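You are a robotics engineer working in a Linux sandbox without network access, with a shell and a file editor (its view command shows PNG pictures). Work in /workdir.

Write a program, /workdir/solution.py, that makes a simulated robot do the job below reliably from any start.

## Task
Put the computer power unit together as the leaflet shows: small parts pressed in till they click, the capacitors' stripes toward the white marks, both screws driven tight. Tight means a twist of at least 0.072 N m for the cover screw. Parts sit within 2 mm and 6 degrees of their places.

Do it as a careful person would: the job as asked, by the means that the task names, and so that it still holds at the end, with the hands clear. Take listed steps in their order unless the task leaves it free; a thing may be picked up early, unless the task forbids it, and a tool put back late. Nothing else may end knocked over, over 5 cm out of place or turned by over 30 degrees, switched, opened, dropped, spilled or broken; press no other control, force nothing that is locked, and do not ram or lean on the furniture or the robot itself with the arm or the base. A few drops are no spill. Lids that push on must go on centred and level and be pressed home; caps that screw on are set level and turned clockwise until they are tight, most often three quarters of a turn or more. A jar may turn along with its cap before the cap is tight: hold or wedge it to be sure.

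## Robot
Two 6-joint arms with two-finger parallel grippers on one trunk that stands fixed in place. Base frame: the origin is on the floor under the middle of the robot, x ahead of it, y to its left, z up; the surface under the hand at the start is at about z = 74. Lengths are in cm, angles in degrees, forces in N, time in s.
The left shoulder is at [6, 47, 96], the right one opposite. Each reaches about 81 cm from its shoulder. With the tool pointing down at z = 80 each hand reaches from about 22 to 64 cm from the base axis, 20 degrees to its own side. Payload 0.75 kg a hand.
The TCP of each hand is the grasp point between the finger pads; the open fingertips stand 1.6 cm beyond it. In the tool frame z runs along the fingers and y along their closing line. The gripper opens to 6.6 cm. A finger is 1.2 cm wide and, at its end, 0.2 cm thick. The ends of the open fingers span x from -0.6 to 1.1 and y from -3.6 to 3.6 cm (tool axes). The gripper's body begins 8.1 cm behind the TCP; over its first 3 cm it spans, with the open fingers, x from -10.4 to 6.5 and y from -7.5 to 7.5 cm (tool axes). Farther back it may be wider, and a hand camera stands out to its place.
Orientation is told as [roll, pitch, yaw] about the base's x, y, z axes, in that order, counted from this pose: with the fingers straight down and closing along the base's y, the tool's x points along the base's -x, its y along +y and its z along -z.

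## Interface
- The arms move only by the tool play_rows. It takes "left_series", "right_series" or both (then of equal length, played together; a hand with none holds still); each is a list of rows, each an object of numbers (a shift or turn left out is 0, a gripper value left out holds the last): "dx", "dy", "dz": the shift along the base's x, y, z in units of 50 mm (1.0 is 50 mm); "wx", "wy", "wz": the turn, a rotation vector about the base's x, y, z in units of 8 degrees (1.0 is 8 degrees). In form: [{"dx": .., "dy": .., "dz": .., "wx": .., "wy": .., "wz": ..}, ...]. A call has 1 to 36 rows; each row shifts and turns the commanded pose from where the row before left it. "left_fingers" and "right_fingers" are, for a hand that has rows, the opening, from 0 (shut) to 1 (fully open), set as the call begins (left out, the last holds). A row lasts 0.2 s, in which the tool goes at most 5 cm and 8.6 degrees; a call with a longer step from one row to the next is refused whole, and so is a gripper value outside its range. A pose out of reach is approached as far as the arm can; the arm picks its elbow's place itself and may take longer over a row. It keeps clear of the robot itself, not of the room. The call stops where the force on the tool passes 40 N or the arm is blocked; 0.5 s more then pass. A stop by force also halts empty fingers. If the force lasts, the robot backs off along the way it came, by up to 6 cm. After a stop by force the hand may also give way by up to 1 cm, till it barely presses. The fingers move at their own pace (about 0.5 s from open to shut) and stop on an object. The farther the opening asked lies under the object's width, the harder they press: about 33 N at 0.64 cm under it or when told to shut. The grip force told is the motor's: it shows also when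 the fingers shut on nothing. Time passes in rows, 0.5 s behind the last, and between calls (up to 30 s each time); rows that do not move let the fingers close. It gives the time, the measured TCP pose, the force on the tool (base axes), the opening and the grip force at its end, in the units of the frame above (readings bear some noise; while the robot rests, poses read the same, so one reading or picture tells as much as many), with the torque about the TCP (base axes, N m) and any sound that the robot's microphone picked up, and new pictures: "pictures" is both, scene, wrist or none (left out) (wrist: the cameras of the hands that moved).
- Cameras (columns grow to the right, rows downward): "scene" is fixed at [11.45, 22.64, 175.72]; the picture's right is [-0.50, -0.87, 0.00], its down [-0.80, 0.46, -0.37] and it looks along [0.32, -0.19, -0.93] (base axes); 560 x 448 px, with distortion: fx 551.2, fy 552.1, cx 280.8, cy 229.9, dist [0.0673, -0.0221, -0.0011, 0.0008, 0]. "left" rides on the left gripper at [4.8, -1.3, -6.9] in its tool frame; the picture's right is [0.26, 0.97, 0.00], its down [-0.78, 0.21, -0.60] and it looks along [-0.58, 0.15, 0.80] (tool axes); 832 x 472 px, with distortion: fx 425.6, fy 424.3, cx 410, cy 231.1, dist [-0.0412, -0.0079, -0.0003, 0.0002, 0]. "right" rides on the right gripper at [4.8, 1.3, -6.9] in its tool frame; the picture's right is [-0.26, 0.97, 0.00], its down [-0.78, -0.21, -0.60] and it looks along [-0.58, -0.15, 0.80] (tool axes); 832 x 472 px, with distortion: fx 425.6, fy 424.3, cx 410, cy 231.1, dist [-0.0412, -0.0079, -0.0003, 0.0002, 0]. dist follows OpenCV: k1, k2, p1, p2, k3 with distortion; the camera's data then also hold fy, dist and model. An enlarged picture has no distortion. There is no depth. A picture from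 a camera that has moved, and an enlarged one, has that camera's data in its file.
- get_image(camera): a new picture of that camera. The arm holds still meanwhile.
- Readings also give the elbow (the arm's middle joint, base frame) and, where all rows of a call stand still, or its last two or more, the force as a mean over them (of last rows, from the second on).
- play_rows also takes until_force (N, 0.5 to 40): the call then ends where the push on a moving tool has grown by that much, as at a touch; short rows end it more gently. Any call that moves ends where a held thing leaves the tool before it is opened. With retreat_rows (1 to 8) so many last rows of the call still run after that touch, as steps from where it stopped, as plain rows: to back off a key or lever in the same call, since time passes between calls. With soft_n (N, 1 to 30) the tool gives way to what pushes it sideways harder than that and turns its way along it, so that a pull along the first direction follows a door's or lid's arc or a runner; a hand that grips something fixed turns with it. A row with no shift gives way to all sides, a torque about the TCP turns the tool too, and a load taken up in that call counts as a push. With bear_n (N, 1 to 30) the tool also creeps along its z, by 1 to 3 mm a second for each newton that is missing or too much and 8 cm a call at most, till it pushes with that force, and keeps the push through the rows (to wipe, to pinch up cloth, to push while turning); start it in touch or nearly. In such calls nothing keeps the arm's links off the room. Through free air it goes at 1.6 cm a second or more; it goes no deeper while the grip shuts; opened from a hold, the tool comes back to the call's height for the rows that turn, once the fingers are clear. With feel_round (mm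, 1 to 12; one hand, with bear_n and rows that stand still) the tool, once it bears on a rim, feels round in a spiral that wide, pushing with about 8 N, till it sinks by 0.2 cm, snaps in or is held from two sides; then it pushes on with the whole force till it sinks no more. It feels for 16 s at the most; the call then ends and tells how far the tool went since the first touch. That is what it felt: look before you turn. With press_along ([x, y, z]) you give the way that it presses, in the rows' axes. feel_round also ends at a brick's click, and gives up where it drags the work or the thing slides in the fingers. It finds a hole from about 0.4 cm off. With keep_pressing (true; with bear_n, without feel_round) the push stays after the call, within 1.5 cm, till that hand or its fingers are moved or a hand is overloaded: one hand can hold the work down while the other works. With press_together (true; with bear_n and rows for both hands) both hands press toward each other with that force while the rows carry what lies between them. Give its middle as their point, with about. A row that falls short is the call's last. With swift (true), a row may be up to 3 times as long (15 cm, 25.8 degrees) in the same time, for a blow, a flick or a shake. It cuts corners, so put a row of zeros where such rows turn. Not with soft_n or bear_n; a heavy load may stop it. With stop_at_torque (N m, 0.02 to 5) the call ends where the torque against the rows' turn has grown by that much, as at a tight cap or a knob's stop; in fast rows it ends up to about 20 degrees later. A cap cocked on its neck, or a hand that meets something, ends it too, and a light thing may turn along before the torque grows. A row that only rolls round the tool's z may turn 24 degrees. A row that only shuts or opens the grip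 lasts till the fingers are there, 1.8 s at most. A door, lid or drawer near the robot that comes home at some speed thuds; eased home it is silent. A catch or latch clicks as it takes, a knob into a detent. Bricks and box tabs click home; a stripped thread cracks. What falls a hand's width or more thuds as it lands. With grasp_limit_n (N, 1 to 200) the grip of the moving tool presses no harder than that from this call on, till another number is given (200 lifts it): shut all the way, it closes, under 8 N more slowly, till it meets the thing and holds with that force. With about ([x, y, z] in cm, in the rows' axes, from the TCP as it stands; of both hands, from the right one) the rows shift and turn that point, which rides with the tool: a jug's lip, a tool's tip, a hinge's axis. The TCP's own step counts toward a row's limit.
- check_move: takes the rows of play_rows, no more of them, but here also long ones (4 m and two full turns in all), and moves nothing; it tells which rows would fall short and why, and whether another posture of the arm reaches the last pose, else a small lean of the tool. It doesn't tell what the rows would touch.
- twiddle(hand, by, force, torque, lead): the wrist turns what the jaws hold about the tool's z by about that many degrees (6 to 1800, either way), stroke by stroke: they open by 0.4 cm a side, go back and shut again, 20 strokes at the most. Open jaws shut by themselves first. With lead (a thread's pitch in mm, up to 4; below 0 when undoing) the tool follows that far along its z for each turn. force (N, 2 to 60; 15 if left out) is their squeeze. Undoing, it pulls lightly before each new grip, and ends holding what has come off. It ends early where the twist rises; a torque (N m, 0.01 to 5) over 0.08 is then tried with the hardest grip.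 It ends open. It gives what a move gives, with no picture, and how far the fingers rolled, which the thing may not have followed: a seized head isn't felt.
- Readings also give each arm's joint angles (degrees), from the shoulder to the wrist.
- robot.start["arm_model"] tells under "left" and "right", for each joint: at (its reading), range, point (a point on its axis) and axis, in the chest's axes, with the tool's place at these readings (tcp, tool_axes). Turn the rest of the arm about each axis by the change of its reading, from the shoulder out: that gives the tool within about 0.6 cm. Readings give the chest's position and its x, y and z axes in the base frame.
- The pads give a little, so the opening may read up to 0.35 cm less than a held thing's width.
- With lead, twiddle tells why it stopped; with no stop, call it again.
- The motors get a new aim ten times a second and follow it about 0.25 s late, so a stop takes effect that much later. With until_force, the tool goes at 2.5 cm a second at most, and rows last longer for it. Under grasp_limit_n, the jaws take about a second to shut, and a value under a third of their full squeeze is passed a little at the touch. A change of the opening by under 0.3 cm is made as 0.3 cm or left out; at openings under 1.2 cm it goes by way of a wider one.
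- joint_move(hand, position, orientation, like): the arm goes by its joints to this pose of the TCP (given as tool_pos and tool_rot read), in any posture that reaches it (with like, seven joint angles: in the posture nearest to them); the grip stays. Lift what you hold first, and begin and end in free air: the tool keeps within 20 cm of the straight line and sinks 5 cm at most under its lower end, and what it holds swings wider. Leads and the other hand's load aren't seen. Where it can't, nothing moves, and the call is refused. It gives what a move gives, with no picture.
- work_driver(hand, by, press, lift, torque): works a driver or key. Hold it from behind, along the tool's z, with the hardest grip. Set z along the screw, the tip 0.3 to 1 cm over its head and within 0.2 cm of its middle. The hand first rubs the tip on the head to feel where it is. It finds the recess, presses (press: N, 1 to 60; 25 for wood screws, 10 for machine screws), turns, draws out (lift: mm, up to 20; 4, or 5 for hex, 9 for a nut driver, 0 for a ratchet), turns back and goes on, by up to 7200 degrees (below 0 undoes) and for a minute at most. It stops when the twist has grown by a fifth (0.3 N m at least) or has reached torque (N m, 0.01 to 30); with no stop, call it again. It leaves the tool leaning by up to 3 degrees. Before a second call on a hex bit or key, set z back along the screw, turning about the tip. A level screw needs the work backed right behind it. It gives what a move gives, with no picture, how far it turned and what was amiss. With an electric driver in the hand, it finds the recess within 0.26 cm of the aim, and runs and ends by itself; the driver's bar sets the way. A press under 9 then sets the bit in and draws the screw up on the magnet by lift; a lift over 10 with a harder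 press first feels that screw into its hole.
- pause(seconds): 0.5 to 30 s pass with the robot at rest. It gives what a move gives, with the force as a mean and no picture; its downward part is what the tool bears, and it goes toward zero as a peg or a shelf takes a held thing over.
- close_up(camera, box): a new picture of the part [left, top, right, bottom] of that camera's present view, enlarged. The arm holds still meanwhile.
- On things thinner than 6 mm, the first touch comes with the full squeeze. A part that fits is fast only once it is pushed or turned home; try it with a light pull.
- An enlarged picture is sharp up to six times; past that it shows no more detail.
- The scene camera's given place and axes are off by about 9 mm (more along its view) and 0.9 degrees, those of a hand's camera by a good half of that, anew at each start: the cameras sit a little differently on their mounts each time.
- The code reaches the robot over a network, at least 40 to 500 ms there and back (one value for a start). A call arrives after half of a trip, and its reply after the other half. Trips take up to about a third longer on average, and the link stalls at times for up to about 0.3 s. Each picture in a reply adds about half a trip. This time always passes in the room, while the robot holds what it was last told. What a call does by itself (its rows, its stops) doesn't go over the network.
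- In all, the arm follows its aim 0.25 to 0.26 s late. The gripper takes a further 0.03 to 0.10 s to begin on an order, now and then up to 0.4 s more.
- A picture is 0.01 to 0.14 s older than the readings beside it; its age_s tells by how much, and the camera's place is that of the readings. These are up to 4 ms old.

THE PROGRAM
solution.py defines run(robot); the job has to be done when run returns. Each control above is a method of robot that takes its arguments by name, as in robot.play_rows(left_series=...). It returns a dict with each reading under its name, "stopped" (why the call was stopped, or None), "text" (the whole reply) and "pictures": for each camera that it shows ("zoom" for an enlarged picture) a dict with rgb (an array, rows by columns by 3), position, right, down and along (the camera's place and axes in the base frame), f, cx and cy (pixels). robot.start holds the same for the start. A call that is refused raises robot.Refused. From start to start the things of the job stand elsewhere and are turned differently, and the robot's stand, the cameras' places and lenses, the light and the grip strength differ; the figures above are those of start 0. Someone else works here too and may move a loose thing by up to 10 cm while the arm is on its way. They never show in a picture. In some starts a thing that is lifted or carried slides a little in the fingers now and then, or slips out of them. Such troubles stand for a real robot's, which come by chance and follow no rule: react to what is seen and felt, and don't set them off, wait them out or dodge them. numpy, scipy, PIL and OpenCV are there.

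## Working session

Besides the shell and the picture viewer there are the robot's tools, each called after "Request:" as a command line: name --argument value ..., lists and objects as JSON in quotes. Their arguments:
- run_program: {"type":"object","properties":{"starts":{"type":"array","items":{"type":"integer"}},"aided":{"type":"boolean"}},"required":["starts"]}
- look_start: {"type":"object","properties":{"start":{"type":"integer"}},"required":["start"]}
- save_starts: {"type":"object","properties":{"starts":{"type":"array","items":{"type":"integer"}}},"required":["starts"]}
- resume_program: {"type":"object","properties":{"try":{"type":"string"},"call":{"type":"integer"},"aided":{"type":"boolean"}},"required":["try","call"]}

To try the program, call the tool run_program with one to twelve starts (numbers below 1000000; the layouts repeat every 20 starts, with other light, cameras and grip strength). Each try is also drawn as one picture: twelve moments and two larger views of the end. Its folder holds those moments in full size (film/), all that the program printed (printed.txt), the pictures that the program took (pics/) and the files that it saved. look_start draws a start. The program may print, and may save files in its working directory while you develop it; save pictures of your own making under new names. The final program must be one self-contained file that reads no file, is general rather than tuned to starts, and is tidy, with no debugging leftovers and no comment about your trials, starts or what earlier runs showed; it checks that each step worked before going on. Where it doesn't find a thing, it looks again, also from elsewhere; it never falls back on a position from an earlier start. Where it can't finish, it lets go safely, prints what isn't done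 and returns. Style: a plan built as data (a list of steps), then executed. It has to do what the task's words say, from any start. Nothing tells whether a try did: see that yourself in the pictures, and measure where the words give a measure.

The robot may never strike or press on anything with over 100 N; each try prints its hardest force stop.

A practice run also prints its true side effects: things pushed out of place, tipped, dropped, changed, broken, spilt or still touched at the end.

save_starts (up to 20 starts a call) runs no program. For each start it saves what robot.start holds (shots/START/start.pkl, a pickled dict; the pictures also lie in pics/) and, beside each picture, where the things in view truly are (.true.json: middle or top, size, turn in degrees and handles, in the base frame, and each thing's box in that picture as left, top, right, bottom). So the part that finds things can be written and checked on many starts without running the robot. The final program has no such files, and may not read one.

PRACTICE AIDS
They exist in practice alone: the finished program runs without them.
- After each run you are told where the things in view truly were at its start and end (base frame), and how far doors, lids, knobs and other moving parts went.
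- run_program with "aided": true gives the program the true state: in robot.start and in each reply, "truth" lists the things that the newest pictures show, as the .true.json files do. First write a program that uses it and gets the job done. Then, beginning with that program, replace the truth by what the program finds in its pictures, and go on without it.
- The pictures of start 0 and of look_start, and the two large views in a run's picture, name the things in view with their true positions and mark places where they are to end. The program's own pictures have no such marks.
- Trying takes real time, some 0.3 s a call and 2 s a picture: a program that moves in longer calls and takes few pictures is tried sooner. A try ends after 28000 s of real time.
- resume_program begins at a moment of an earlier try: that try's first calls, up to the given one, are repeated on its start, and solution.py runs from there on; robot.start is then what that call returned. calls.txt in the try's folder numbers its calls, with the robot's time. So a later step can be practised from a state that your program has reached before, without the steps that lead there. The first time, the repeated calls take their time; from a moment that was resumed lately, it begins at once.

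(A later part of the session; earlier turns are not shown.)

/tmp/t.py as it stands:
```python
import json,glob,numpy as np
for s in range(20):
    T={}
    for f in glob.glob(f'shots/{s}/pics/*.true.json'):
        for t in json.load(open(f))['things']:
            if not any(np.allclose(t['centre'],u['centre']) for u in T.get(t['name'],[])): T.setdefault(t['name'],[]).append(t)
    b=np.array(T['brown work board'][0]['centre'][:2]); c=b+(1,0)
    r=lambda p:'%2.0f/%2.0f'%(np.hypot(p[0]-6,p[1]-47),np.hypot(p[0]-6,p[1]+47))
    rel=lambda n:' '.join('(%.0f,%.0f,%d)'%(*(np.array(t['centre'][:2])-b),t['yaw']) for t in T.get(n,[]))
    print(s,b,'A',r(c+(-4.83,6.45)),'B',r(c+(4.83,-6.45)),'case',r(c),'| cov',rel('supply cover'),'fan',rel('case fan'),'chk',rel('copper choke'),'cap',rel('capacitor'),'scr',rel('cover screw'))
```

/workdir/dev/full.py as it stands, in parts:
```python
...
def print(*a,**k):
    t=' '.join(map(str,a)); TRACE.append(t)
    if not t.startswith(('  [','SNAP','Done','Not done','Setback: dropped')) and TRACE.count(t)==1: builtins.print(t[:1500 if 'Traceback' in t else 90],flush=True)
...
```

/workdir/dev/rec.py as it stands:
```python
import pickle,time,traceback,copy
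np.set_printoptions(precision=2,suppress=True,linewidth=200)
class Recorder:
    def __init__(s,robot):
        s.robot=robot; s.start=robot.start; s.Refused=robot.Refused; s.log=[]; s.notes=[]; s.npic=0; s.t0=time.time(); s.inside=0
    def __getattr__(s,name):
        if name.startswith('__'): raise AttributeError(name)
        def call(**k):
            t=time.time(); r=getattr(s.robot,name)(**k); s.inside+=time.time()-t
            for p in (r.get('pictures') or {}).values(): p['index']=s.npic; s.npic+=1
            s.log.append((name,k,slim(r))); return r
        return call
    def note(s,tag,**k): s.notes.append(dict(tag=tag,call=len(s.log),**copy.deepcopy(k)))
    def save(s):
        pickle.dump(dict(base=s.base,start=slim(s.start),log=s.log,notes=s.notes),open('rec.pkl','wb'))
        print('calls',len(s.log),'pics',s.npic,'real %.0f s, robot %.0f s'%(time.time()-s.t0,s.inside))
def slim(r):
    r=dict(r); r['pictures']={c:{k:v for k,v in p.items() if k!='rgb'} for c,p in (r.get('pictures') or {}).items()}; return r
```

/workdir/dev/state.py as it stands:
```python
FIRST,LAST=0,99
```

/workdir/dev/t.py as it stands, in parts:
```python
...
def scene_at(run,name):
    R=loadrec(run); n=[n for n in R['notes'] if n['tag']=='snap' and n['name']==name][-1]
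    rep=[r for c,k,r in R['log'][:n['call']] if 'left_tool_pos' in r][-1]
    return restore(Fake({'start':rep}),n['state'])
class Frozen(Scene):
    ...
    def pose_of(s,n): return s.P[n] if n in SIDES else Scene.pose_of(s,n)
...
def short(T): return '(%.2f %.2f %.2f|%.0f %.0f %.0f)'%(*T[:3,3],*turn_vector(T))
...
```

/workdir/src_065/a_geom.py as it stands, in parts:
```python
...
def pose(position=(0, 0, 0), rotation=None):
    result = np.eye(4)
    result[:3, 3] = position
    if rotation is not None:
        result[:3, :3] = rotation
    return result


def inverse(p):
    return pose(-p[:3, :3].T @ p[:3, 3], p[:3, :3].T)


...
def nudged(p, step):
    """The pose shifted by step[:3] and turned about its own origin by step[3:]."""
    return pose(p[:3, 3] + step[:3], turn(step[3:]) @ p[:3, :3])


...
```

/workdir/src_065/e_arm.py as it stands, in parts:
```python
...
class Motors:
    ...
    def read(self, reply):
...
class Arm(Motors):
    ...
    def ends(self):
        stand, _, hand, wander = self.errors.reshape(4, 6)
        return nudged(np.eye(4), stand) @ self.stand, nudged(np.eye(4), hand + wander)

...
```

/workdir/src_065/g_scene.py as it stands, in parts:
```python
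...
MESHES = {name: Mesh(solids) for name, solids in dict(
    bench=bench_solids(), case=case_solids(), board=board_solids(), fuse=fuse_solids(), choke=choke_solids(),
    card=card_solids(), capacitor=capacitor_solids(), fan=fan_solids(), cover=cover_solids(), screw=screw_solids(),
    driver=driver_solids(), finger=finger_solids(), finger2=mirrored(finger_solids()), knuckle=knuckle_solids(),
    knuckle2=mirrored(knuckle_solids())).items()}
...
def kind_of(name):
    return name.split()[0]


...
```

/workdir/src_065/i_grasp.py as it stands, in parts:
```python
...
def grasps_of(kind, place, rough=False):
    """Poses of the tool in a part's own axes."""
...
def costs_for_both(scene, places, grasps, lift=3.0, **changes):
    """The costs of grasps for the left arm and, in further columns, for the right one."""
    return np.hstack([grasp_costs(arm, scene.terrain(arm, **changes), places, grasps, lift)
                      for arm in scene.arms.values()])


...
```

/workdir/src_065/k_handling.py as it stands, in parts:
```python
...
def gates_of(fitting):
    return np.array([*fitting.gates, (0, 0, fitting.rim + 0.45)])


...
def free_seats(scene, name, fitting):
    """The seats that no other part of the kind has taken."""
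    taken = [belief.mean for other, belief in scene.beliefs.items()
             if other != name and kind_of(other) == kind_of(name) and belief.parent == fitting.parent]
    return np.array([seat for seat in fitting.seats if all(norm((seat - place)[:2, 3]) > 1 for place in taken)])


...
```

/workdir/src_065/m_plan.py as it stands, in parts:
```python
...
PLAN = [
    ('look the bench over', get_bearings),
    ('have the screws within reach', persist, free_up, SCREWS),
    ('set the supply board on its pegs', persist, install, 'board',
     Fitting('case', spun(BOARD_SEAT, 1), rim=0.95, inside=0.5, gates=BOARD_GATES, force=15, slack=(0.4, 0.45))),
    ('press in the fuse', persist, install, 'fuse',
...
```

```bash
cd /workdir; export OMP_NUM_THREADS=1 OPENBLAS_NUM_THREADS=1; cat dev/mk.py; cat build.py; time python3 /tmp/a.py
```

```text
"""mk.py [RUN SNAP] [last]: traced build of solution.py; with RUN and SNAP (sK) it resumes after that plan step."""
import sys,pickle,glob,base64,zlib,subprocess
a=sys.argv[1:]; text=''; first=0; x=[p for p in a if p.endswith('.py')]; a=[p for p in a if p not in x]
if len(a)>=2:
    run,name=a[:2]; a=a[2:]
    R=pickle.load(open(sorted(glob.glob(f'/workdir/runs/{run}*'))[0]+'/rec.pkl','rb'))
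    if name[0]=='m':
        call,first=map(int,name[1:].split(':')); base=call
        n=dict(state=pickle.load(open(sorted(glob.glob(f'/workdir/runs/{run}*'))[0]+f'/mid{call}.pkl','rb')))
    else:
        name,*f=name.split(':'); n=[n for n in R['notes'] if n['tag']=='snap' and n['name']==name][-1]
        base=R.get('base',0)+n['call']; first=int(f[0]) if f else int(name[1:])+1 if name[1:].isdigit() else 0
    text='import base64,zlib\nSTATE=pickle.loads(zlib.decompress(base64.b64decode(%r)))\nRecorder.base=%d\n'%(base64.b64encode(zlib.compress(pickle.dumps(n['state']))),base)
    print('resume at call',base)
open('/workdir/dev/state.py','w').write(text+'FIRST,LAST=%d,%d\n'%(first,int(a[0]) if a else 99))
subprocess.run(['python3','build.py','dev/rec.py','dev/hooks.py','dev/state.py','dev/full.py',*x],cwd='/workdir')
import sys,glob
# build.py [extra files]: src/*.py (or those named after --only) + extras -> solution.py
args=sys.argv[1:]
parts=sorted(glob.glob('src/*.py'))
if args and args[0].startswith('--upto='):
    u=args.pop(0)[7:]; parts=[p for p in parts if p[4]<=u]
open('solution.py','w').write('\n\n'.join(open(p).read().rstrip('\n')+'\n' for p in parts+args))
(5.25 3.33 1.28|-0 -1 -0) (0.89 0.67 1.16|-0 -1 -0) (0.96 0.02 0.04|0 -1 0) 364
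case (0.96 0.02 0.04|0 -1 0)
fuse (-4.45 2.08 2.21|-0 -1 -0)
card (-2.53 -0.30 1.28|0 -1 0)
driver (-8.91 -31.09 0.03|0 1 -0)
fan (3.96 34.25 -0.03|0 0 -69)
capacitor 1 (5.24 -0.18 1.29|-0 -1 -0)
capacitor 2 (-10.42 32.82 0.10|0 1 80)
choke (0.30 3.66 1.24|1 -0 -1)
cover (6.89 -25.89 0.11|0 -0 -180)
screw 1 (-6.21 -28.32 0.23|20 101 126)
screw 2 (-12.86 -2.57 0.22|82 5 3)
board (0.89 0.67 1.16|-0 -1 -0)
0.3003508394919177 361 inf 0 inf
left [-47.56  -0.33 -75.14] 80 80
  -0.03 (4.69 3.21 5.45|-19 141 6) [ 54.  62.  45. -43.  65.  82.] 0.7 [ 0.21 -2.27  0.    0.  ] [5.12 0.97 5.34]
  -0.04 (4.34 3.11 5.21|-169 -22 -46) [  53.   64.   39.  -33.   68. -105.] 1.2 [0.21 2.27 0.   0.  ] [5.1  0.96 5.33]
  -0.14 (4.24 3.08 5.08|-165 -22 -57) [ 55.  62.  45. -43.  64. -97.] 0.7 [0.21 2.27 0.   0.  ] [4.98 0.93 5.22]
  -0.18 (4.58 3.34 5.41|178 -0 25) [  48.   66.   29.  -15.   75. -133.] 13.2 [-2.   -3.83 -3.6   1.  ] [1.7  7.19 8.32]
  -0.25 (4.47 3.15 4.99|-169 -22 -46) [  53.   64.   39.  -33.   68. -106.] 1.3 [0.21 2.27 0.   0.  ] [5.22 1.   5.11]
  -0.34 (4.38 3.12 4.89|-165 -22 -57) [ 55.  62.  45. -43.  64. -97.] 0.7 [0.21 2.27 0.   0.  ] [5.13 0.97 5.03]
  -0.42 (4.65 3.34 5.17|178 -0 25) [  47.   67.   29.  -15.   75. -133.] 14.3 [-2.   -3.83 -3.6   1.  ] [1.76 7.19 8.08]
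  -0.42 (4.84 3.25 5.51|-19 148 5) [ 52.  64.  38. -33.  69.  74.] 1.4 [ 1.17 -2.27  0.    0.  ] [4.45 0.79 4.93]
right [-47.18  -0.94 -75.56] 32 32
  -0.03 (4.69 3.21 5.45|-19 141 6) [ 54.  62.  44. -29.  45.  60.] 0.6 [ 0.21 -2.27  0.    0.  ] [5.12 0.97 5.34]
  -0.04 (4.34 3.11 5.21|-169 -22 -46) [  53.   65.   36.  -20.   53. -128.] 1.6 [0.21 2.27 0.   0.  ] [5.1  0.96 5.33]
  -0.14 (4.24 3.08 5.08|-165 -22 -57) [  54.   60.   49.  -31.   42. -117.] 0.3 [0.21 2.27 0.   0.  ] [4.98 0.93 5.22]
  -0.25 (4.47 3.15 4.99|-169 -22 -46) [  53.   65.   36.  -20.   53. -129.] 1.9 [0.21 2.27 0.   0.  ] [5.22 1.   5.11]
  -0.34 (4.38 3.12 4.89|-165 -22 -57) [  54.   61.   48.  -31.   42. -117.] 0.4 [0.21 2.27 0.   0.  ] [5.13 0.97 5.03]
  -0.42 (4.94 3.08 5.51|-58 140 15) [48. 60. 45. -1. 42.  9.] 0.2 [ 1.17 -2.27  0.    0.  ] [5.83 0.76 4.95]
  -0.54 (4.57 2.72 5.21|-151 -63 -41) [  48.   58.   51.   -0.   38. -171.] 1.7 [-0.75  2.27  0.    0.  ] [5.72 0.64 4.85]
  -0.58 (4.55 3.17 5.37|-18 133 7) [ 55.  59.  54. -44.  38.  74.] 0.3 [ 3.1  6.  -7.2  3. ] [-4.06  7.11  8.16]
[0.1 0.2 0.4 0.8 1.5 2.5 4.5]
real	0m1.135s
user	0m0.972s
sys	0m0.134s
```

```bash
cd /workdir; cat src/e_arm.py; cat src/g_scene.py; cat dev/t.py
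```

```text
# ---------------------------------------------------------------- arms

SIDES = {'left': 1, 'right': -1}
FULL_OPENING = 6.6
ROW_SHIFT, ROW_TURN = 5.0, 8.0
FRICTION_BAND = np.array([0.2, 0.58, 0.24, 0.06, 0.05, 0.15])
ROCKING = np.array([0, 0, 0, 0, 0, 1.2])
GRAVITY_SAG = np.array([0.0, -1.4, -0.2, 0.0, 0.0, 0.0])
STIFFNESS = np.array([0.75, 4.6, 4.0, 0.52, 0.85, 0.18])
WANDER = np.array([0.05, 0.05, 0.05, 0.2, 0.2, 0.2])


class Trouble(Exception):
    """A step went wrong; the text tells how."""


def camera_pose(picture):
    axes = np.c_[picture['right'], picture['down'], picture['along']]
    return pose(picture['position'], Rotation.from_matrix(axes).as_matrix())


def as_row(step):
    return dict(zip(('dx', 'dy', 'dz', 'wx', 'wy', 'wz'), (step / np.repeat([ROW_SHIFT, ROW_TURN], 3)).tolist()))


def rows_between(start, end):
    step = gap(start, end)
    count = int(max(norm(step[:3]) / ROW_SHIFT, norm(step[3:]) / ROW_TURN) / 0.95) + 1
    return [as_row(step / count)] * count


class Motors:
    """Drives an arm by its joint readings.

    A joint moves only once its command is ahead of it by its friction band. That
    lead is tracked, and is added to each move in the way that the joint has to go.
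    """

    def __init__(self, robot, side):
        self.robot, self.side = robot, side
        self.kinematics = Kinematics((6.0, 47.0 * SIDES[side], 96.0), -SIDES[side])
        self.lead, self.push, self.clicked = np.zeros(6), np.zeros(6), False
        self.read(robot.start)

    def read(self, reply):
        side = self.side
        rotation = Rotation.from_euler('xyz', reply[side + '_tool_rot'], degrees=True).as_matrix() @ DOWN
        self.reply = reply
        self.locate(pose(reply[side + '_tool_pos'], rotation))
        self.opening = reply[side + '_gripper_width']
        self.force = np.array(reply.get(side + '_mean force', reply[side + '_force']))
        self.clicked |= 'snap' in reply['text'] or 'click' in reply['text']

    def locate(self, reading):
        self.reading, self.joints = reading, self.kinematics.backward(reading)

    def crept(self, note, news):
        """Note where the arm is after it has stood still: its joints creep towards the command meanwhile."""
        command = self.joints + self.lead
        note(news)
        self.lead = command - self.joints

    def leverage(self, joints):
        """How much each joint is loaded, against a hand that is 50 cm out."""
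        reach = norm((self.kinematics.forward(joints)[:3, 3] - self.kinematics.shoulder)[:2])
        return np.array([1, reach / 50, 1, 1, 1, 1])

    def rows(self, commands):
        tools = [self.kinematics.forward(q + GRAVITY_SAG * self.leverage(q))
                 for q in [self.joints + self.lead, *commands]]
        return [row for start, end in zip(tools, tools[1:]) for row in rows_between(start, end)]

    def play(self, commands, fine=False, **options):
        """Lead the command through these joint angles; tells whether every row was played.

        The robot ignores steps under about a millimetre, so fine moves rock the hand a little as they go.
        """
        if not np.isfinite(commands).all():
            raise Trouble(f'the {self.side} hand cannot reach that far')
        if fine:
            commands = [q + ROCKING * (-1)**k for k, q in enumerate(commands + commands[-1:])] + commands[-1:]
        rows = self.rows(commands)
        for first in range(0, len(rows), 36):
            self.read(self.robot.play_rows(**{self.side + '_series': rows[first:first + 36]}, **options))
            if self.reply['stopped'] or 'out of reach' in self.reply['text']:
                self.lead, self.push = np.zeros(6), np.zeros(6)
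                return False
        self.lead = commands[-1] - self.joints
        return True

    def follow(self, path, touching=False, pushes=None, **options):
        """Move along these joint angles, with a further lead for each to push; tells whether all rows were played."""
        band = FRICTION_BAND * self.leverage(path[-1])
        lead, way, commands = self.lead - self.push, np.zeros(6), []
        last = turned = self.joints
        for joints in path:
            now = np.where(np.abs(joints - last) > 0.03, np.sign(joints - last), 0)
            turned = np.where(now * way < 0, last, turned)
            way, last = np.where(now, now, way), np.where(now, joints, last)
            lead = np.where(now, now * np.maximum(band, now * lead), lead)
            commands.append(joints + lead)
        pushes = np.zeros((len(commands), 6)) if pushes is None else pushes
        commands, self.push = list(commands + pushes), pushes[-1]
        if not self.play(commands + commands[-1:], **options):
            return False
        if not touching:
            self.lead = np.where((self.joints - turned) * way > 0.1, way * band, self.lead)
        return True

    def ease(self):
        """Have the next move begin without the lead that has built up against something."""
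        self.push = self.lead

    def set_opening(self, width, wait=3):
        fingers = {self.side + '_fingers': float(np.clip(width / FULL_OPENING, 0, 1))}
        self.play([self.joints + self.lead] * wait, **fingers)

    def gape(self):
        """The true gap between the fingers; the reading is less while they squeeze."""
        return self.opening + 0.15 * (self.reply[self.side + '_finger_force'] > 15)

    def may_reach(self, joints):
        """Whether the robot finds this posture clear of its own body."""
        tools = [self.kinematics.forward(q) for q in np.linspace(self.joints, joints, 8)]
        rows = [as_row(gap(start, end)) for start, end in zip(tools, tools[1:])]
        return "robot's body" not in self.robot.check_move(**{self.side + '_series': rows})['text']


class Arm(Motors):
    """An arm in the world's axes. A Kalman filter learns, from each look, where the hand truly is.

    Its state holds four errors of six numbers each: of the robot's stand, of the
    joint readings, of the hand on the wrist, and a small rest that wanders as the arm moves.
    """

    def __init__(self, robot, side):
        self.errors, self.stand = np.zeros(24), np.eye(4)
        self.doubt = spread_of(1.5, 1.5, 1, 0.4, 0.4, 2, *[2.0] * 6, *[0.12] * 3, *[0.7] * 3, *WANDER)
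        self.reading, self.failed_poses = None, []
        super().__init__(robot, side)
        self.mount = self.told_mount = inverse(self.reading) @ camera_pose(robot.start['pictures'][side])

    def locate(self, reading):
        before = self.reading
        super().locate(reading)
        if before is not None:
            kept = math.exp(-norm(gap(before, self.reading) / np.repeat([8.0, 25.0], 3)))
            fade = np.r_[np.ones(18), np.full(6, kept)]
            self.errors *= fade
            self.doubt *= np.outer(fade, fade)
            self.doubt[18:, 18:] += (1 - kept**2) * spread_of(*WANDER)

    def unsettle(self, slack):
        """Allow that the hand is this much farther off than usual, as it is in a new kind of posture."""
        self.doubt[18:, 18:] += spread_of(*[slack] * 3, *[1.5 * slack] * 3)

    def ends(self):
        stand, _, hand, wander = self.errors.reshape(4, 6)
        return nudged(np.eye(4), stand) @ self.stand, nudged(np.eye(4), hand + wander)

    def tool(self, joints=None):
        stand, hand = self.ends()
        return stand @ self.kinematics.forward((self.joints if joints is None else joints) + self.errors[6:12]) @ hand

    def joints_for(self, tools):
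        stand, hand = self.ends()
        return self.kinematics.backward(inverse(stand) @ tools @ inverse(hand)) - self.errors[6:12]

    def jacobian(self, joints=None):
        joints = self.joints if joints is None else joints
        return both(self.ends()[0]) @ self.kinematics.jacobian(joints + self.errors[6:12])

    def spine(self):
        """Points along the hand and the forearm."""
        tool, points, _ = self.kinematics.chain(self.joints + self.errors[6:12])
        return carry(self.ends()[0], np.linspace([tool[:3, 3], points[3]], points[[3, 2]], 4).reshape(-1, 3))

    def sensitivity(self):
        tool = self.tool()
        return np.hstack([lever(tool[:3, 3]), self.jacobian(), both(tool), both(tool)])

    def belief(self):
        rows = self.sensitivity()
        return Belief(self.side, 'world', self.tool(), rows @ self.doubt @ rows.T)

    def learn(self, belief):
        """Take over what a fit made of this arm's own belief."""
        rows, before = self.sensitivity(), self.belief().spread
        gain = self.doubt @ rows.T @ np.linalg.inv(before)
        for _ in range(3):
            self.errors += gain @ gap(self.tool(), belief.mean)
        self.doubt -= gain @ (before - belief.spread) @ gain.T
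# ---------------------------------------------------------------- what is where

MESHES = {name: Mesh(solids) for name, solids in dict(
    bench=bench_solids(), case=case_solids(), board=board_solids(), fuse=fuse_solids(), choke=choke_solids(),
    card=card_solids(), capacitor=capacitor_solids(), fan=fan_solids(), cover=cover_solids(), screw=screw_solids(),
    driver=driver_solids(), finger=finger_solids(), finger2=mirrored(finger_solids()), knuckle=knuckle_solids(),
    knuckle2=mirrored(knuckle_solids())).items()}
LEAFLET = Mesh([solid for k in range(27) for solid in box((0.5 * k, 23), (-34, 34), (TABLE_LEVEL, k - 1), 'white')])
TRUNK = Mesh(box((-5, 17.2), (-62, 62), (70, 83.5), 'black'))
UNSEEN = Mesh(box((-15, 15), (-38, 42), (0, 9.3), 'black'))
ELBOW_ROOM = Mesh(post(0, 0, 8.0, (-8, 8), 'black'))
BENCH_HEIGHT = 75.2
TALL_PARTS = {'board', 'fan', 'cover'}

# Where the kit's holders keep their parts, and how closely.
HELD_READY = {
    'case': (pose((1, 0, 0)), (0.06, 0.06, 0.01, 0.05, 0.05, 0.5)),
    'board': (pose((6, 17.1, 1.36)), (0.1, 0.1, 0.03, 0.3, 0.3, 1)),
    'fuse': (pose((-11.5, 17, 1.1)), (0.03, 0.05, 0.03, 1, 0.1, 1)),
    'card': (pose((-11.5, 26.5, 0.3)), (0.08, 0.05, 0.03, 1, 3, 2)),
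    'driver': (pose((*DRIVER_STAND, 0)), (0.3, 0.3, 0.1, 3, 3, 0.1)),
}
LEAST_DOUBT = spread_of(0.01, 0.01, 0.01, 0.1, 0.1, 0.1)


def kind_of(name):
    return name.split()[0]


def finger_bodies(frame, opening, blind):
    return [Body(MESHES[name + suffix], frame, pose(sign * opening / 2 * Y), blind or name == 'knuckle')
            for name in ('finger', 'knuckle') for suffix, sign in (('', 1), ('2', -1))]


def locate_bench(views):
    """The pose of the work board in the base frame: the oblong that covers the most brown."""
    xs, ys = np.arange(-10, 110, 0.5), np.arange(-70, 80, 0.5)
    ground = np.stack(np.broadcast_arrays(xs[:, None], ys, BENCH_HEIGHT), -1)
    votes = np.zeros(ground.shape[:2], np.float32)
    for view in views:
        lit, hues = view.tones[..., 0] > 3.45, view.tones[..., 1:]
        hues = hues - np.median(hues[lit & (hues[..., 0] < np.median(hues[lit][:, 0]))], 0)
        brown = np.square((hues - (0.42, 0.04)) / (0.13, 0.05)).sum(-1) < 2.4
        pixels = view.project({'base': np.eye(4)}, ground)
        votes += look_up(np.float32(brown - 0.5 * (lit & (hues[..., 0] < 0.2))), pixels) * view.holds(pixels)
    around = corners(*[np.arange(-45, 45.1, 0.5)] * 2, [0]).reshape(181, 181, 3)
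    best = []
    for yaw in range(-12, 13, 2):
        outside = (np.abs(around @ turn(yaw * Z)[:, :2]) - (15, 38)).max(-1)
        shape = np.float32(2.0 * (outside < 0) - (outside < 4))
        _, score, _, (column, row) = cv2.minMaxLoc(cv2.filter2D(votes, -1, shape, borderType=cv2.BORDER_CONSTANT))
        best.append((score, xs[row], ys[column], yaw))
    _, x, y, yaw = max(best)
    return pose((x, y, BENCH_HEIGHT), turn(yaw * Z))


class Scene:
    """Beliefs about the parts, kept true by the pictures of the hand cameras."""

    def __init__(self, robot):
        self.robot = robot
        self.arms = {side: Arm(robot, side) for side in SIDES}
        self.beliefs = {name: Belief(name, 'world', place, spread_of(*doubt))
                        for name, (place, doubt) in HELD_READY.items()}
        self.taken_from = {name: place for name, (place, _) in HELD_READY.items()}
        self.last_seen, self.dropped, self.hold, self.helpers = {}, set(), None, []

    def other(self, arm):
        return next(other for other in self.arms.values() if other is not arm)

    def pose_of(self, name):
        if name in self.beliefs:
            return self.pose_of(self.beliefs[name].parent) @ self.beliefs[name].mean
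        return self.arms[name].tool() if name in self.arms else np.eye(4)

    def poses(self):
        return {name: self.pose_of(name) for name in ['world', *self.arms, *self.beliefs]}

    def bodies(self, without=()):
        return [Body(MESHES['bench'], 'world')] + [
            Body(MESHES[kind_of(name)], name) for name in self.beliefs if name not in without]

    def put(self, name, parent, place, doubt):
        """Believe that a part lies at this place in the world and from now on rides on parent."""
        self.beliefs[name] = Belief(name, parent, inverse(self.pose_of(parent)) @ place, spread_of(*doubt))

    def forget(self, name):
        self.last_seen[name] = self.pose_of(name)
        del self.beliefs[name]

    def lose_track(self, name):
        """Forget a part that may have gone astray, so that it is searched for."""
        if not is_big(kind_of(name)) or self.beliefs[name].parent == 'world' and name != 'driver':
            self.forget(name)

    def loosen(self, name, spread):
        """Allow that a part has shifted since it was last seen."""
        self.beliefs[name] = self.beliefs[name]._replace(spread=self.beliefs[name].spread + spread)

    def terrain(self, arm, without=(), added=()):
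        held = [name for name, belief in self.beliefs.items() if belief.parent in self.arms]
        things = [(body.mesh, self.pose_of(body.frame)) for body in self.bodies([*held, *without])]
        leaflet_foot = max(16.5, *[carry(place, mesh.points)[:, 0].max() + 0.8 for mesh, place in things])
        things += [(LEAFLET, pose(leaflet_foot * X)), (TRUNK, arm.ends()[0])]
        things += [(UNSEEN, np.eye(4))] * bool(TALL_PARTS - set(self.beliefs))
        return Terrain([*things, *added])

    def view(self, arm, around=None):
        """A new picture from a hand's camera, enlarged to take in some points if they are given."""
        if around is None:
            picture = self.robot.get_image(camera=arm.side)['pictures'][arm.side]
        else:
            picture = self.robot.close_up(camera=arm.side, box=self.zoom_box(arm, around))['pictures']['zoom']
        arm.crept(arm.locate, camera_pose(picture) @ inverse(arm.told_mount))
        fingers = [body for hand in self.arms.values() for body in finger_bodies(hand.side, hand.gape(), True)]
        return View(picture, arm.side, arm.mount, fingers)

    def zoom_box(self, arm, points):
        wide = self.robot.start['pictures'][arm.side]
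        size = np.array(wide['rgb'].shape[1::-1])
        local = carry(inverse(arm.tool() @ arm.mount), points)
        pixels = wide['f'] * local[:, :2] / np.maximum(local[:, 2:], 2.0) + (wide['cx'], wide['cy'])
        low, high = np.clip(pixels.min(0), 0, size), np.clip(pixels.max(0), 0, size)
        half = size / 2 * np.clip(((high - low) / size).max(), 0.25, 1.0)
        middle = np.clip((low + high) / 2, half, size - half)
        return [int(value) for value in (*(middle - half), *(middle + half))]

    def fit(self, arm, views):
        return Fit(views, self.bodies(), self.poses(),
                   [*(hand.belief() for hand in (arm, *self.helpers)), *self.beliefs.values()])

    def adopt(self, arm, fit):
        for hand in (arm, *self.helpers):
            hand.learn(fit.belief(hand.side))
        for name, old in self.beliefs.items():
            new = fit.belief(name, old.parent)
            seen = np.diag(new.spread) < 0.98 * np.diag(old.spread)
            self.beliefs[name] = new._replace(spread=new.spread + LEAST_DOUBT * seen)

    def look(self, arm, around=None, wide=True, focus=None, enough=0.55, rivals=()):
        """Bring the beliefs in line with new pictures: a wide one, and one enlarged around some points.

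        The part in focus is searched for more widely unless a large enough share of its edges is found.
        Rival beliefs about it are tried first.
        The camera of a hand that has been called to help takes an enlarged picture too.
        """
        views = [self.view(arm)] if wide else []
        if around is not None:
            views += [self.view(hand, around) for hand in (*self.helpers, arm)]
        fit, doubt = self.fit(arm, views), arm.belief().spread
        if np.trace(doubt[:3, :3]) > 0.3**2:
            fit.search(arm.side, doubt, (8, 4))
        fit.refine(10, 6, 4)
        if not self.registered(fit):
            fit = self.fit(arm, views).search(arm.side, 9 * doubt, (8, 4)).refine(10, 6, 4)
        if rivals and fit.support(focus)[0] < 0.76:
            again = max((fit.supposing(rival).refine(8, 4) for rival in rivals),
                        key=lambda other: other.support(focus)[0])
            fit = again if again.support(focus)[0] > fit.support(focus)[0] + 0.06 else fit
        if focus and fit.support(focus)[0] < enough:
            axes = both(fit.poses[self.beliefs[focus].parent])
            slack = 16 * axes @ self.beliefs[focus].spread @ axes.T
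            again = Fit(views, fit.bodies, fit.poses, fit.beliefs).search(focus, slack, (12, 6)).refine(8, 5, 4)
            fit = again if again.support(focus)[0] > max(fit.support(focus)[0] + 0.1, 0.4) else fit
        if focus and kind_of(focus) == 'capacitor':
            fit = follow_stripe(fit, self.beliefs[focus])
        if self.registered(fit):
            self.adopt(arm, fit)
        return fit

    @staticmethod
    def registered(fit):
        share, count = fit.support('world', *fit.riders('case'))
        return share > 0.5 or count < 40

    def outline_of(self, name, margin=0.0, place=None):
        """The corners of a box around a part."""
        points, place = MESHES[kind_of(name)].points, self.pose_of(name) if place is None else place
        return carry(place, corners(*zip(points.min(0) - margin, points.max(0) + margin)))

    def calibrate_camera(self, arm):
        """Find where a camera sits on its hand from how the fingers show; returns a view with open fingers."""
        views = []
        for opening in (1.2, 2.6, 4.4, FULL_OPENING):
            arm.set_opening(opening)
            picture = self.robot.get_image(camera=arm.side)['pictures'][arm.side]
            views.append(View(picture, 'camera', np.eye(4), finger_bodies('hand', arm.opening, False)))
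        belief = Belief('camera', 'hand', arm.mount, spread_of(0.5, 0.5, 0.5, 0.5, 0.5, 0.5))
        fit = Fit(views, [], {'hand': np.eye(4), 'camera': arm.mount}, [belief])
        fit.search('camera', belief.spread, (12, 6)).refine(20, 10, 6, 4)
        if fit.support()[0] < 0.6:
            raise Trouble(f'the {arm.side} camera does not show its fingers clearly')
        arm.mount = fit.poses['camera']
        return picture

    def register(self, arm, picture):
        """Find the work board in an arm's first picture, and with it the arm's place in the world."""
        own = View(picture, 'base', arm.reading @ arm.mount)
        fixed = self.robot.get_image(camera='scene')['pictures']['scene']
        fixed = View(fixed, 'base', camera_pose(fixed))
        stands = [other.ends()[0] for other in self.arms.values() if other.errors.any()]
        stands += [inverse(locate_bench(views)) for views in ([own], [own, fixed], [fixed])]
        view, tries = View(picture, arm.side, arm.mount, finger_bodies(arm.side, arm.opening, True)), []
        for arm.stand in stands:
            fit = self.fit(arm, [view]).search(arm.side, arm.belief().spread, (16, 8, 4)).refine(12, 8, 5, 4)
            tries.append((fit.support()[0] * (fit.support()[1] > 150), arm.stand, fit))
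            if tries[-1][0] > 0.7:
                break
        support, arm.stand, fit = max(tries, key=lambda entry: entry[0])
        if support < 0.58:
            raise Trouble(f'the {arm.side} camera does not show the work board')
        self.adopt(arm, fit)
        return fit
exec(open('/workdir/dev/off.py').read())
exec(open('/workdir/dev/rec.py').read()); exec(open('/workdir/dev/hooks.py').read())
def scene_at(run,name):
    R=loadrec(run); n=[n for n in R['notes'] if n['tag']=='snap' and n['name']==name][-1]
    rep=[r for c,k,r in R['log'][:n['call']] if 'left_tool_pos' in r][-1]
    return restore(Fake({'start':rep}),n['state'])
class Frozen(Scene):
    def __init__(s,note):
        s.P=note['poses']; s.arms={k:None for k in SIDES}; s.hold=None
        s.beliefs={n:Belief(n,p,inverse(s.P[p])@s.P[n],spread_of(.1,.1,.1,2,2,2)) for n,p in note['parents'].items()}
    def pose_of(s,n): return s.P[n] if n in SIDES else Scene.pose_of(s,n)
def view_of(R,note,k=0): return View(picof(R,note['pics'][k]),note['side'],note['mount'],finger_bodies(note['side'],note['gape'],True))
def crop(v,poses,p,r=3.0,size=200):
    px=v.project(poses,np.array([p],float))[0]; d=norm(v.camera(poses)[:3,3]-p); h=max(int(r*v.f/d),4)
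    M=np.float32([[size/2/h,0,size/2-px[0]*size/2/h],[0,size/2/h,size/2-px[1]*size/2/h]]); return cv2.warpAffine(v.rgb,M,(size,size),flags=cv2.INTER_CUBIC)
def all_pics(R): return [q for n,k,r in R['log'] for q in r['pictures'].values()]
def zooms_after(R,note):
    """enlarged pictures taken right after a look, from the same place"""
    out=[]; 
    for n,k,r in R['log'][note['call']:]:
        if n!='close_up': break
        out.append(View(picof(R,r['pictures']['zoom']),note['side'],note['mount'],finger_bodies(note['side'],note['gape'],True)))
    return out
def short(T): return '(%.2f %.2f %.2f|%.0f %.0f %.0f)'%(*T[:3,3],*turn_vector(T))
def zoomin(R,n,name,at=(0,0,0.4),size=(400,300),k=-1,scale=1.0,dots=True):
    f=refit(R,n).draw()
    for d in f.drawings: d.match(f.poses,4*d.view.zoom); d.pull(f.poses,f.names,0.8)
    v=f.views[k]; im=overlay(f.drawings[k],f.poses) if dots else v.rgb
    px=v.project(f.poses,carry(f.poses[name],np.array([at],float)))[0]
    M=np.float32([[scale,0,size[0]/2-px[0]*scale],[0,scale,size[1]/2-px[1]*scale]]); return cv2.warpAffine(im,M,size,flags=cv2.INTER_AREA)
def note_of(R,pic): return [n for n in looks(R) if pic in n['pics']][-1]
def scene_after(run,snap,pic):
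    """the scene of a snapshot, with poses and readings as of a later look"""
    R=loadrec(run); S=scene_at(run,snap); n=note_of(R,pic); P=n['poses']
    rep=[r for c,k,r in R['log'][:n['call']] if 'left_tool_pos' in r][-1]
    for a in S.arms.values():
        a.read(rep); a.stand=P[a.side]@inverse(a.tool())@a.ends()[0]; a.errors[:6]=0
    S.beliefs={k:Belief(k,p,inverse(P[p])@P[k],spread_of(.1,.1,.1,2,2,2)) for k,p in n['parents'].items()}
    return R,S
def scene_mid(run,call):
    R=loadrec(run); st=pickle.load(open(R['dir']+'/mid%d.pkl'%call,'rb'))
    rep=[r for c,k,r in R['log'][:call-R.get('base',0)] if 'left_tool_pos' in r][-1]
    return R,restore(Fake({'start':rep}),st)
```

```bash
cd /workdir; ls runs | tail -40; ls runs/065_start130; for d in runs/065_start*; do echo $d $(grep -c '^Done' $d/printed.txt) "$(grep -h 'Setback\|Could not\|Trouble' $d/printed.txt | tr '\n' '|' | cut -c1-400)"; done
```

```text
056_start108
056_start109
056_start110
056_start111
056_start112
056_start113
056_start114
056_start116
056_start117
057_start108
058_start108
059_start108
060_start108
061_start115
061_start118
061_start119
061_start120
061_start121
061_start122
061_start123
061_start124
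061_start125
061_start126
061_start127
061_start128
062_start115
063_start123
064_start115
065_start129
065_start130
065_start131
065_start132
065_start133
065_start134
065_start135
065_start136
065_start137
065_start138
065_start139
065_start140
calls.txt
film
film.png
pics
printed.txt
rec.pkl
solution.py
trace.txt
runs/065_start129 0 Setback: the left hand was stopped on its way.|Setback: the capacitor 2 is not where it was.|Setback: the left hand was stopped short of its goal.|Could not press in the second capacitor: it takes too many moves.|
runs/065_start130 0 Setback: the capacitor 1 is not where it was.|
runs/065_start131 0 Setback: the left hand was stopped short of its goal.|
runs/065_start132 0 Setback: the choke is not where it was.|
runs/065_start133 0 Setback: the capacitor 1 is not where it was.|Setback: the screw 2 has not gone down.|
runs/065_start134 0 
runs/065_start135 0 Setback: the left hand was stopped on its way.|
runs/065_start136 0 
runs/065_start137 0 Setback: the choke is not where it was.|Setback: the capacitor 1 has not clicked.|
runs/065_start138 0 Setback: the choke is not where it was.|Setback: the cover has slipped.|Setback: the cover is not to be found.|Setback: the fingers get no grip on the screw 2.|Setback: the screw 2 is not where it was.|
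runs/065_start139 0 
runs/065_start140 0 Setback: the fingers did not close on the screw 2.|Setback: the choke has slid in the fingers.|Setback: the left hand was stopped on its way.|Setback: the fan does not come up.|Setback: the fan is not to be found.|Could not slide in the fan: the fan is not to be found.|
```

```bash
cd /workdir; for d in runs/065_start*; do echo $d $(grep -c 'Done:' $d/printed.txt); done; tail -25 runs/065_start138/printed.txt | cut -c1-200; ls shots | head -30; export OMP_NUM_THREADS=1 OPENBLAS_NUM_THREADS=1; cat dev/spin2.py; python3 dev/spin2.py '065*' 2>&1 | tail -30
```

```text
runs/065_start129 0
runs/065_start130 0
runs/065_start131 0
runs/065_start132 0
runs/065_start133 0
runs/065_start134 0
runs/065_start135 0
runs/065_start136 0
runs/065_start137 0
runs/065_start138 0
runs/065_start139 0
runs/065_start140 0
Setback: the choke is not where it was.
Setback: the cover has slipped.
Setback: the cover is not to be found.
Setback: the fingers get no grip on the screw 2.
Setback: the screw 2 is not where it was.
calls 2948 pics 709 real 6782 s, robot 5646 s
0
1
10
11
12
13
14
15
16
17
18
19
2
3
4
5
6
7
8
9
"""spin2.py RUNGLOB... : seen minus believed spin of the capacitor in focus, look by look, from its last pick on."""
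exec(open('/workdir/dev/spin.py').read().split('for g in')[0])
import re
for g in sys.argv[1:]:
  for d in sorted(glob.glob('/workdir/runs/'+g)):
    R=loadrec(d.split('/')[-1]); L=open(d+'/trace.txt').read().split('\n'); notes={n['pics'][-1]:n for n in looks(R)}
    for name in ('capacitor 1','capacitor 2'):
        starts=[i for i,l in enumerate(L) if 'PLAN '+name in l and 'final True' in l]
        if not starts: continue
        out=[]
        for l in L[starts[-1]:]:
            if l.startswith(('Done','Could')): break
            if 'picked' in l: out.append('PICK')
            if 'pressed' in l: out.append('PRESS'+l[-1])
            if 'touch' in l: out.append('T')
            if 'travel' in l: out.append('>')
            m=re.search(r'look .* %s (\S+)/.* pic (\d+)'%name,l)
            if m and int(m.group(2)) in notes:
                n=notes[int(m.group(2))]; v=view_of(R,n,-1); r=ring(v,n['poses'],n['poses'][name]); y=turn_vector(inverse(n['poses']['board'])@n['poses'][name])[2]
                out.append('?' if r is None else '%.0f'%r[0]+('' if r[1]>0.75 else '?')+('(%.0f)'%y if 1.5<abs(y)<30 and norm(n['poses'][name][:2,3]-n['poses']['board'][:2,3])<8 else ''))
        print(d.split('/')[-1][9:],name[-1],' '.join(out),flush=True)
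129 1 > 0 -0 0 PICK > 1 1 T 1 PRESS1
130 1 > 0 1 0 PICK > -1 -1 T -2(2) PRESS1
130 2 > 2 3 1 PICK > 4 4 T 2 PRESS1
131 1 > 0 -0 1 PICK > 3 4 T 3 PRESS1
131 2 > -3 -3 -1 PICK > -3 -3 T -3 PRESS1
132 1 > 0 -0 -0 PICK > 1 0 T 0(2) PRESS1
132 2 > 1 1 -0 PICK > 1 0 T 0 PRESS1
133 1 > 0 0 -4 PICK > 0 -0 T -0(2) PRESS1
133 2 > 2 2 -0 PICK > 3 4 T 2 PRESS1
134 1 > -0 -1 -1 PICK > -1 -1 T -1 PRESS1
134 2 > 1 1 1 PICK > 1 -1 T -1 PRESS1
135 1 > 1 0 0 PICK > 0 -0 T 1(2) 0 PRESS1
135 2 > -0 -3 -0 PICK > -1 -1 T -0 PRESS1
136 1 > 1 2 3 PICK > -0(2) -1 T -1 PRESS0 -1 > -2 T PRESS1
136 2 > 2 2 -2 PICK > -3 -3 T -2 PRESS1
137 1 > 2 2 2 PICK > 3 3 T 2(-2) 2 PRESS0 1(-3) 2 > -1 T PRESS1
137 2 > 1 1 0 PICK > 1 1 T 1(2) 1 PRESS1
138 1 > -0 0 0 PICK > 0 1 T 1 PRESS1
138 2 > -1 -1 1 PICK > -2(2) -2 T -1 PRESS1
139 1 > 0 0 0 PICK > 0 1 T 1 PRESS1
139 2 > 0 -0 0 PICK > 2 2 T 1 PRESS1
140 1 > 3 2 1 PICK > 1 0 T -0 PRESS1
140 2 > 2 2 0 PICK > 6 5 T 4 PRESS1
```

```bash
cd /workdir; cat > /tmp/b.py <<'E'
exec(open('/workdir/dev/t.py').read())
import glob
for d in sorted(glob.glob('/workdir/runs/06[15]_start*')+glob.glob('/workdir/runs/056_start*'),key=lambda d:int(d.split('start')[1])%20):
    try:
        S=scene_at(d.split('/')[-1],'s6')
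    except Exception as e:
        print(d,e); continue
    print(d.split('/')[-1],int(d.split('start')[1])%20,*[short(inverse(a.ends()[0])@S.pose_of('board')) for a in S.arms.values()],short(S.pose_of('board')))
E
export OMP_NUM_THREADS=1 OPENBLAS_NUM_THREADS=1; python3 /tmp/b.py
```

```text
061_start120 0 (44.11 6.72 76.04|-0 0 1) (43.63 6.20 76.35|0 -0 0) (1.04 0.53 1.15|0 -0 0)
065_start140 0 (43.91 6.91 76.04|-0 0 1) (43.66 6.27 76.40|0 -0 -0) (0.82 0.66 1.16|0 -0 -0)
061_start121 1 (33.96 11.80 76.28|0 -0 1) (33.24 11.29 76.06|0 -0 0) (0.95 0.56 1.11|0 -0 -0)
061_start122 2 (38.61 0.87 76.11|-0 0 1) (38.65 0.75 76.30|-0 -0 0) (0.99 0.58 1.15|-0 -0 1)
061_start123 3 (44.56 1.46 76.46|-0 1 0) (43.73 1.13 75.86|-0 2 -0) (1.03 0.72 1.13|-0 1 -0)
061_start124 4 (42.99 5.30 76.64|-0 -1 -1) (43.77 6.09 76.49|0 -0 -0) (0.93 0.53 1.11|-0 -0 -0)
061_start125 5 (49.73 2.37 76.28|-0 -1 2) (48.60 1.72 76.06|-0 -0 1) (0.94 0.61 1.16|-0 -1 -0)
056_start105 5 (49.99 2.77 76.14|-0 0 2) (48.43 1.78 76.02|-0 1 -0) (0.89 0.69 1.17|-0 -0 -1)
061_start126 6 (38.76 1.62 76.31|-0 -0 1) (38.98 1.67 76.06|0 -0 0) (0.84 0.80 1.08|0 -0 -0)
056_start106 6 (39.24 1.54 76.28|-0 -0 1) (38.85 1.51 76.24|0 0 1) (1.10 0.57 1.13|-0 -0 0)
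061_start127 7 (38.35 1.47 76.54|-0 -0 -0) (38.26 1.49 76.17|-0 0 -0) (0.97 0.72 1.15|-0 -0 -0)
056_start107 7 (38.57 1.41 76.52|-0 -1 0) (38.32 1.36 76.31|0 -0 0) (1.01 0.51 1.12|-0 -0 -0)
061_start128 8 (48.85 1.49 76.43|0 -0 1) (48.13 1.38 76.17|-0 -0 -0) (0.87 0.72 1.13|-0 -0 -0)
056_start108 8 (48.78 1.32 76.51|-0 -1 0) (48.19 1.25 76.15|-0 -1 -0) (0.91 0.67 1.17|-0 -0 -0)
065_start129 9 (48.60 0.77 76.18|-0 -0 -0) (48.36 0.21 76.56|0 -0 -1) (0.90 0.68 1.16|-0 -1 -0)
056_start109 9 (48.62 0.81 76.11|0 -0 -1) (48.55 0.31 76.49|0 -0 -1) (0.98 0.72 1.14|0 -0 -0)
065_start130 10 (42.25 5.80 76.05|0 0 -1) (42.71 6.31 76.20|0 1 -0) (0.88 0.63 1.14|0 0 -0)
056_start110 10 (42.63 6.12 75.99|-0 -0 0) (42.91 6.39 76.09|-0 0 0) (1.02 0.71 1.12|-0 -0 0)
065_start131 11 (39.62 11.27 76.65|0 -0 0) (38.78 10.48 76.50|0 0 -0) (1.02 0.67 1.13|0 -0 1)
056_start111 11 (39.56 10.99 76.66|0 -0 -0) (39.14 10.19 76.40|0 0 -1) (1.05 0.52 1.15|0 0 -0)
065_start132 12 (48.06 0.25 76.66|-0 -1 -1) (48.98 0.93 76.22|0 -0 -1) (1.09 0.68 1.16|-0 -1 -0)
056_start112 12 (47.80 0.05 76.63|-0 -1 -2) (48.77 0.89 76.15|0 -0 -1) (0.97 0.65 1.15|0 -1 -0)
065_start133 13 (38.05 0.76 76.48|-0 0 -1) (38.15 0.98 76.44|0 1 -1) (1.02 0.60 1.14|-0 0 -0)
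056_start113 13 (37.23 0.44 76.47|0 -0 -1) (38.08 1.16 76.44|0 1 -0) (0.94 0.74 1.15|0 0 -0)
065_start134 14 (32.45 5.67 76.46|0 -0 -1) (33.77 6.09 76.68|1 -0 -0) (1.08 0.61 1.11|0 0 -0)
056_start114 14 (32.71 5.97 76.49|0 -1 -1) (33.46 6.21 76.67|1 -0 0) (1.03 0.74 1.11|0 -0 -0)
065_start135 15 (43.37 0.89 76.64|-1 -1 -0) (43.95 1.72 75.89|-1 -0 0) (1.06 0.61 1.20|-0 -1 0)
061_start115 15 (43.08 0.88 76.50|-0 -1 -0) (44.05 1.81 75.97|-0 -1 0) (0.91 0.67 1.17|-0 -1 0)
065_start136 16 (38.55 6.72 76.37|0 -1 1) (38.46 5.75 76.38|0 -1 0) (0.86 0.70 1.11|0 -0 0)
056_start116 16 (38.93 6.50 76.44|0 0 1) (38.72 5.54 76.45|1 0 -0) (1.11 0.52 1.08|1 0 0)
065_start137 17 (46.26 -0.19 77.11|-1 -1 -2) (48.11 1.00 76.19|-0 -0 -0) (0.84 0.68 1.12|-0 -1 0)
056_start117 17 (47.12 0.50 77.12|-1 -2 -1) (48.11 1.27 76.21|-0 -1 0) (1.00 0.70 1.14|-0 -1 0)
065_start138 18 (48.34 1.17 76.56|-0 -0 -0) (48.20 1.38 76.13|0 0 -1) (0.87 0.70 1.15|-0 0 -0)
061_start118 18 (48.76 1.36 76.64|-0 -1 0) (48.40 1.44 76.28|-0 -0 -0) (1.09 0.73 1.15|-0 -0 -0)
061_start119 19 (44.48 1.14 76.67|-0 -1 0) (43.09 1.07 76.21|0 -1 -0) (0.95 0.57 1.14|0 -1 0)
065_start139 19 (44.07 0.77 76.48|0 0 -0) (43.39 0.83 76.06|0 0 -1) (1.02 0.58 1.12|0 0 -0)
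```

```bash
cd /workdir; grep -c '^Done' runs/065_start1*/trace.txt | tr '\n' ' '; cat > /tmp/c.py <<'E'
exec(open('/workdir/dev/t.py').read())
import glob
rng=np.random.default_rng(0)
runs=['061_start125','056_start105','061_start128','065_start129','065_start132','065_start137','065_start138','065_start134','061_start121','065_start131']
for run in runs:
    out=[]
    for k in (2,3,4,5,6,7,8,10):
        try: S=scene_at(run,'s%d'%(k-1))
        except Exception as e: out.append('--'); continue
        name,fitting=PLAN[k][-2:]
        if name not in S.beliefs: out.append('nb'); continue
        c=[]; case=S.beliefs['case']
        for t in range(5):
            S.beliefs['case']=case._replace(mean=nudged(case.mean,rng.normal(size=6)*(0.3,0.3,0.1,0.7,0.7,1)*(t>0)))
            goals=pose(fitting.drop*Z)@S.pose_of(fitting.parent)@free_seats(S,name,fitting); grasps=grasps_of(kind_of(name),goals[0])
            ends=costs_for_both(S,goals,grasps,gates_of(fitting)[0][2]+1.5-fitting.drop,without=[name],added=[(MESHES[kind_of(name)],goals[0])])
            c.append(ends.min())
        out.append('%s %s'%(name[:3]+name[-1],'/'.join('%.0f'%v for v in c)))
    print(run,' | '.join(out),flush=True)
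E
export OMP_NUM_THREADS=1 OPENBLAS_NUM_THREADS=1; time python3 /tmp/c.py
```

```text
runs/065_start129/trace.txt:7 runs/065_start130/trace.txt:16 runs/065_start131/trace.txt:16 runs/065_start132/trace.txt:16 runs/065_start133/trace.txt:16 runs/065_start134/trace.txt:16 runs/065_start135/trace.txt:16 runs/065_start136/trace.txt:16 runs/065_start137/trace.txt:16 runs/065_start138/trace.txt:16 runs/065_start139/trace.txt:16 runs/065_start140/trace.txt:8 061_start125 boad 2/2/1/2/2 | fuse 1/0/0/0/0 | choe 1/1/1/1/1 | card 0/0/0/0/0 | cap1 1/1/1/1/1 | cap2 4/2/3/6/4 | fann 0/0/1/0/1 | covr 1/inf/1/1/inf
056_start105 boad 2/1/2/1/2 | fuse 0/0/0/0/0 | choe 1/1/1/1/1 | card 0/0/0/0/0 | cap1 1/1/1/1/1 | cap2 3/7/2/3/4 | fann 0/1/1/1/0 | covr 1/1/1/1/inf
061_start128 boad 2/2/2/2/2 | fuse 0/1/0/0/0 | nb | card 0/0/0/0/0 | cap1 1/1/1/1/1 | cap2 4/3/2/inf/3 | fann 0/0/1/0/0 | covr 1/1/1/1/1
065_start129 boad 2/2/1/2/1 | fuse 0/0/0/0/0 | choe 2/1/2/1/2 | card 0/0/0/0/0 | cap1 1/1/1/1/1 | cap2 6/inf/6/2/inf | -- | --
065_start132 boad 2/2/2/2/2 | fuse 0/0/0/0/0 | choe 1/2/1/1/1 | card 0/0/0/0/0 | cap1 1/1/1/1/1 | cap2 6/3/3/6/6 | fann 0/inf/1/0/inf | covr 1/inf/5/2/5
065_start137 boad 2/1/1/2/1 | fuse 0/0/0/0/0 | choe 1/1/1/1/1 | card 0/0/0/0/0 | cap1 1/1/1/1/1 | cap2 2/2/2/6/2 | fann 0/0/0/0/0 | covr 1/1/1/1/1
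065_start138 boad 2/2/2/2/2 | fuse 0/0/0/0/0 | choe 1/1/1/1/1 | card 0/0/0/0/0 | cap1 1/1/1/1/1 | cap2 4/4/2/5/inf | fann 0/0/1/1/1 | covr 1/1/2/1/1
065_start134 boad 0/0/0/0/0 | fuse 0/0/0/0/0 | choe 0/0/0/0/0 | card 0/0/0/0/0 | cap1 0/0/0/0/0 | cap2 0/0/0/0/0 | fann 0/0/0/1/0 | covr 0/0/0/0/0
061_start121 boad 0/0/0/0/0 | fuse 0/0/0/0/0 | choe 0/0/0/0/0 | card 0/0/0/0/0 | cap1 0/0/0/0/0 | cap2 0/0/0/0/0 | fann 0/0/0/0/0 | covr 0/0/0/0/0
065_start131 boad 0/0/0/0/0 | fuse 0/0/0/0/0 | choe 0/0/0/0/0 | card 0/0/0/0/0 | cap1 0/0/0/0/0 | cap2 0/0/0/0/0 | fann 0/1/1/1/0 | covr 0/0/0/0/0
real	0m52.380s
user	0m51.286s
sys	0m0.286s
```

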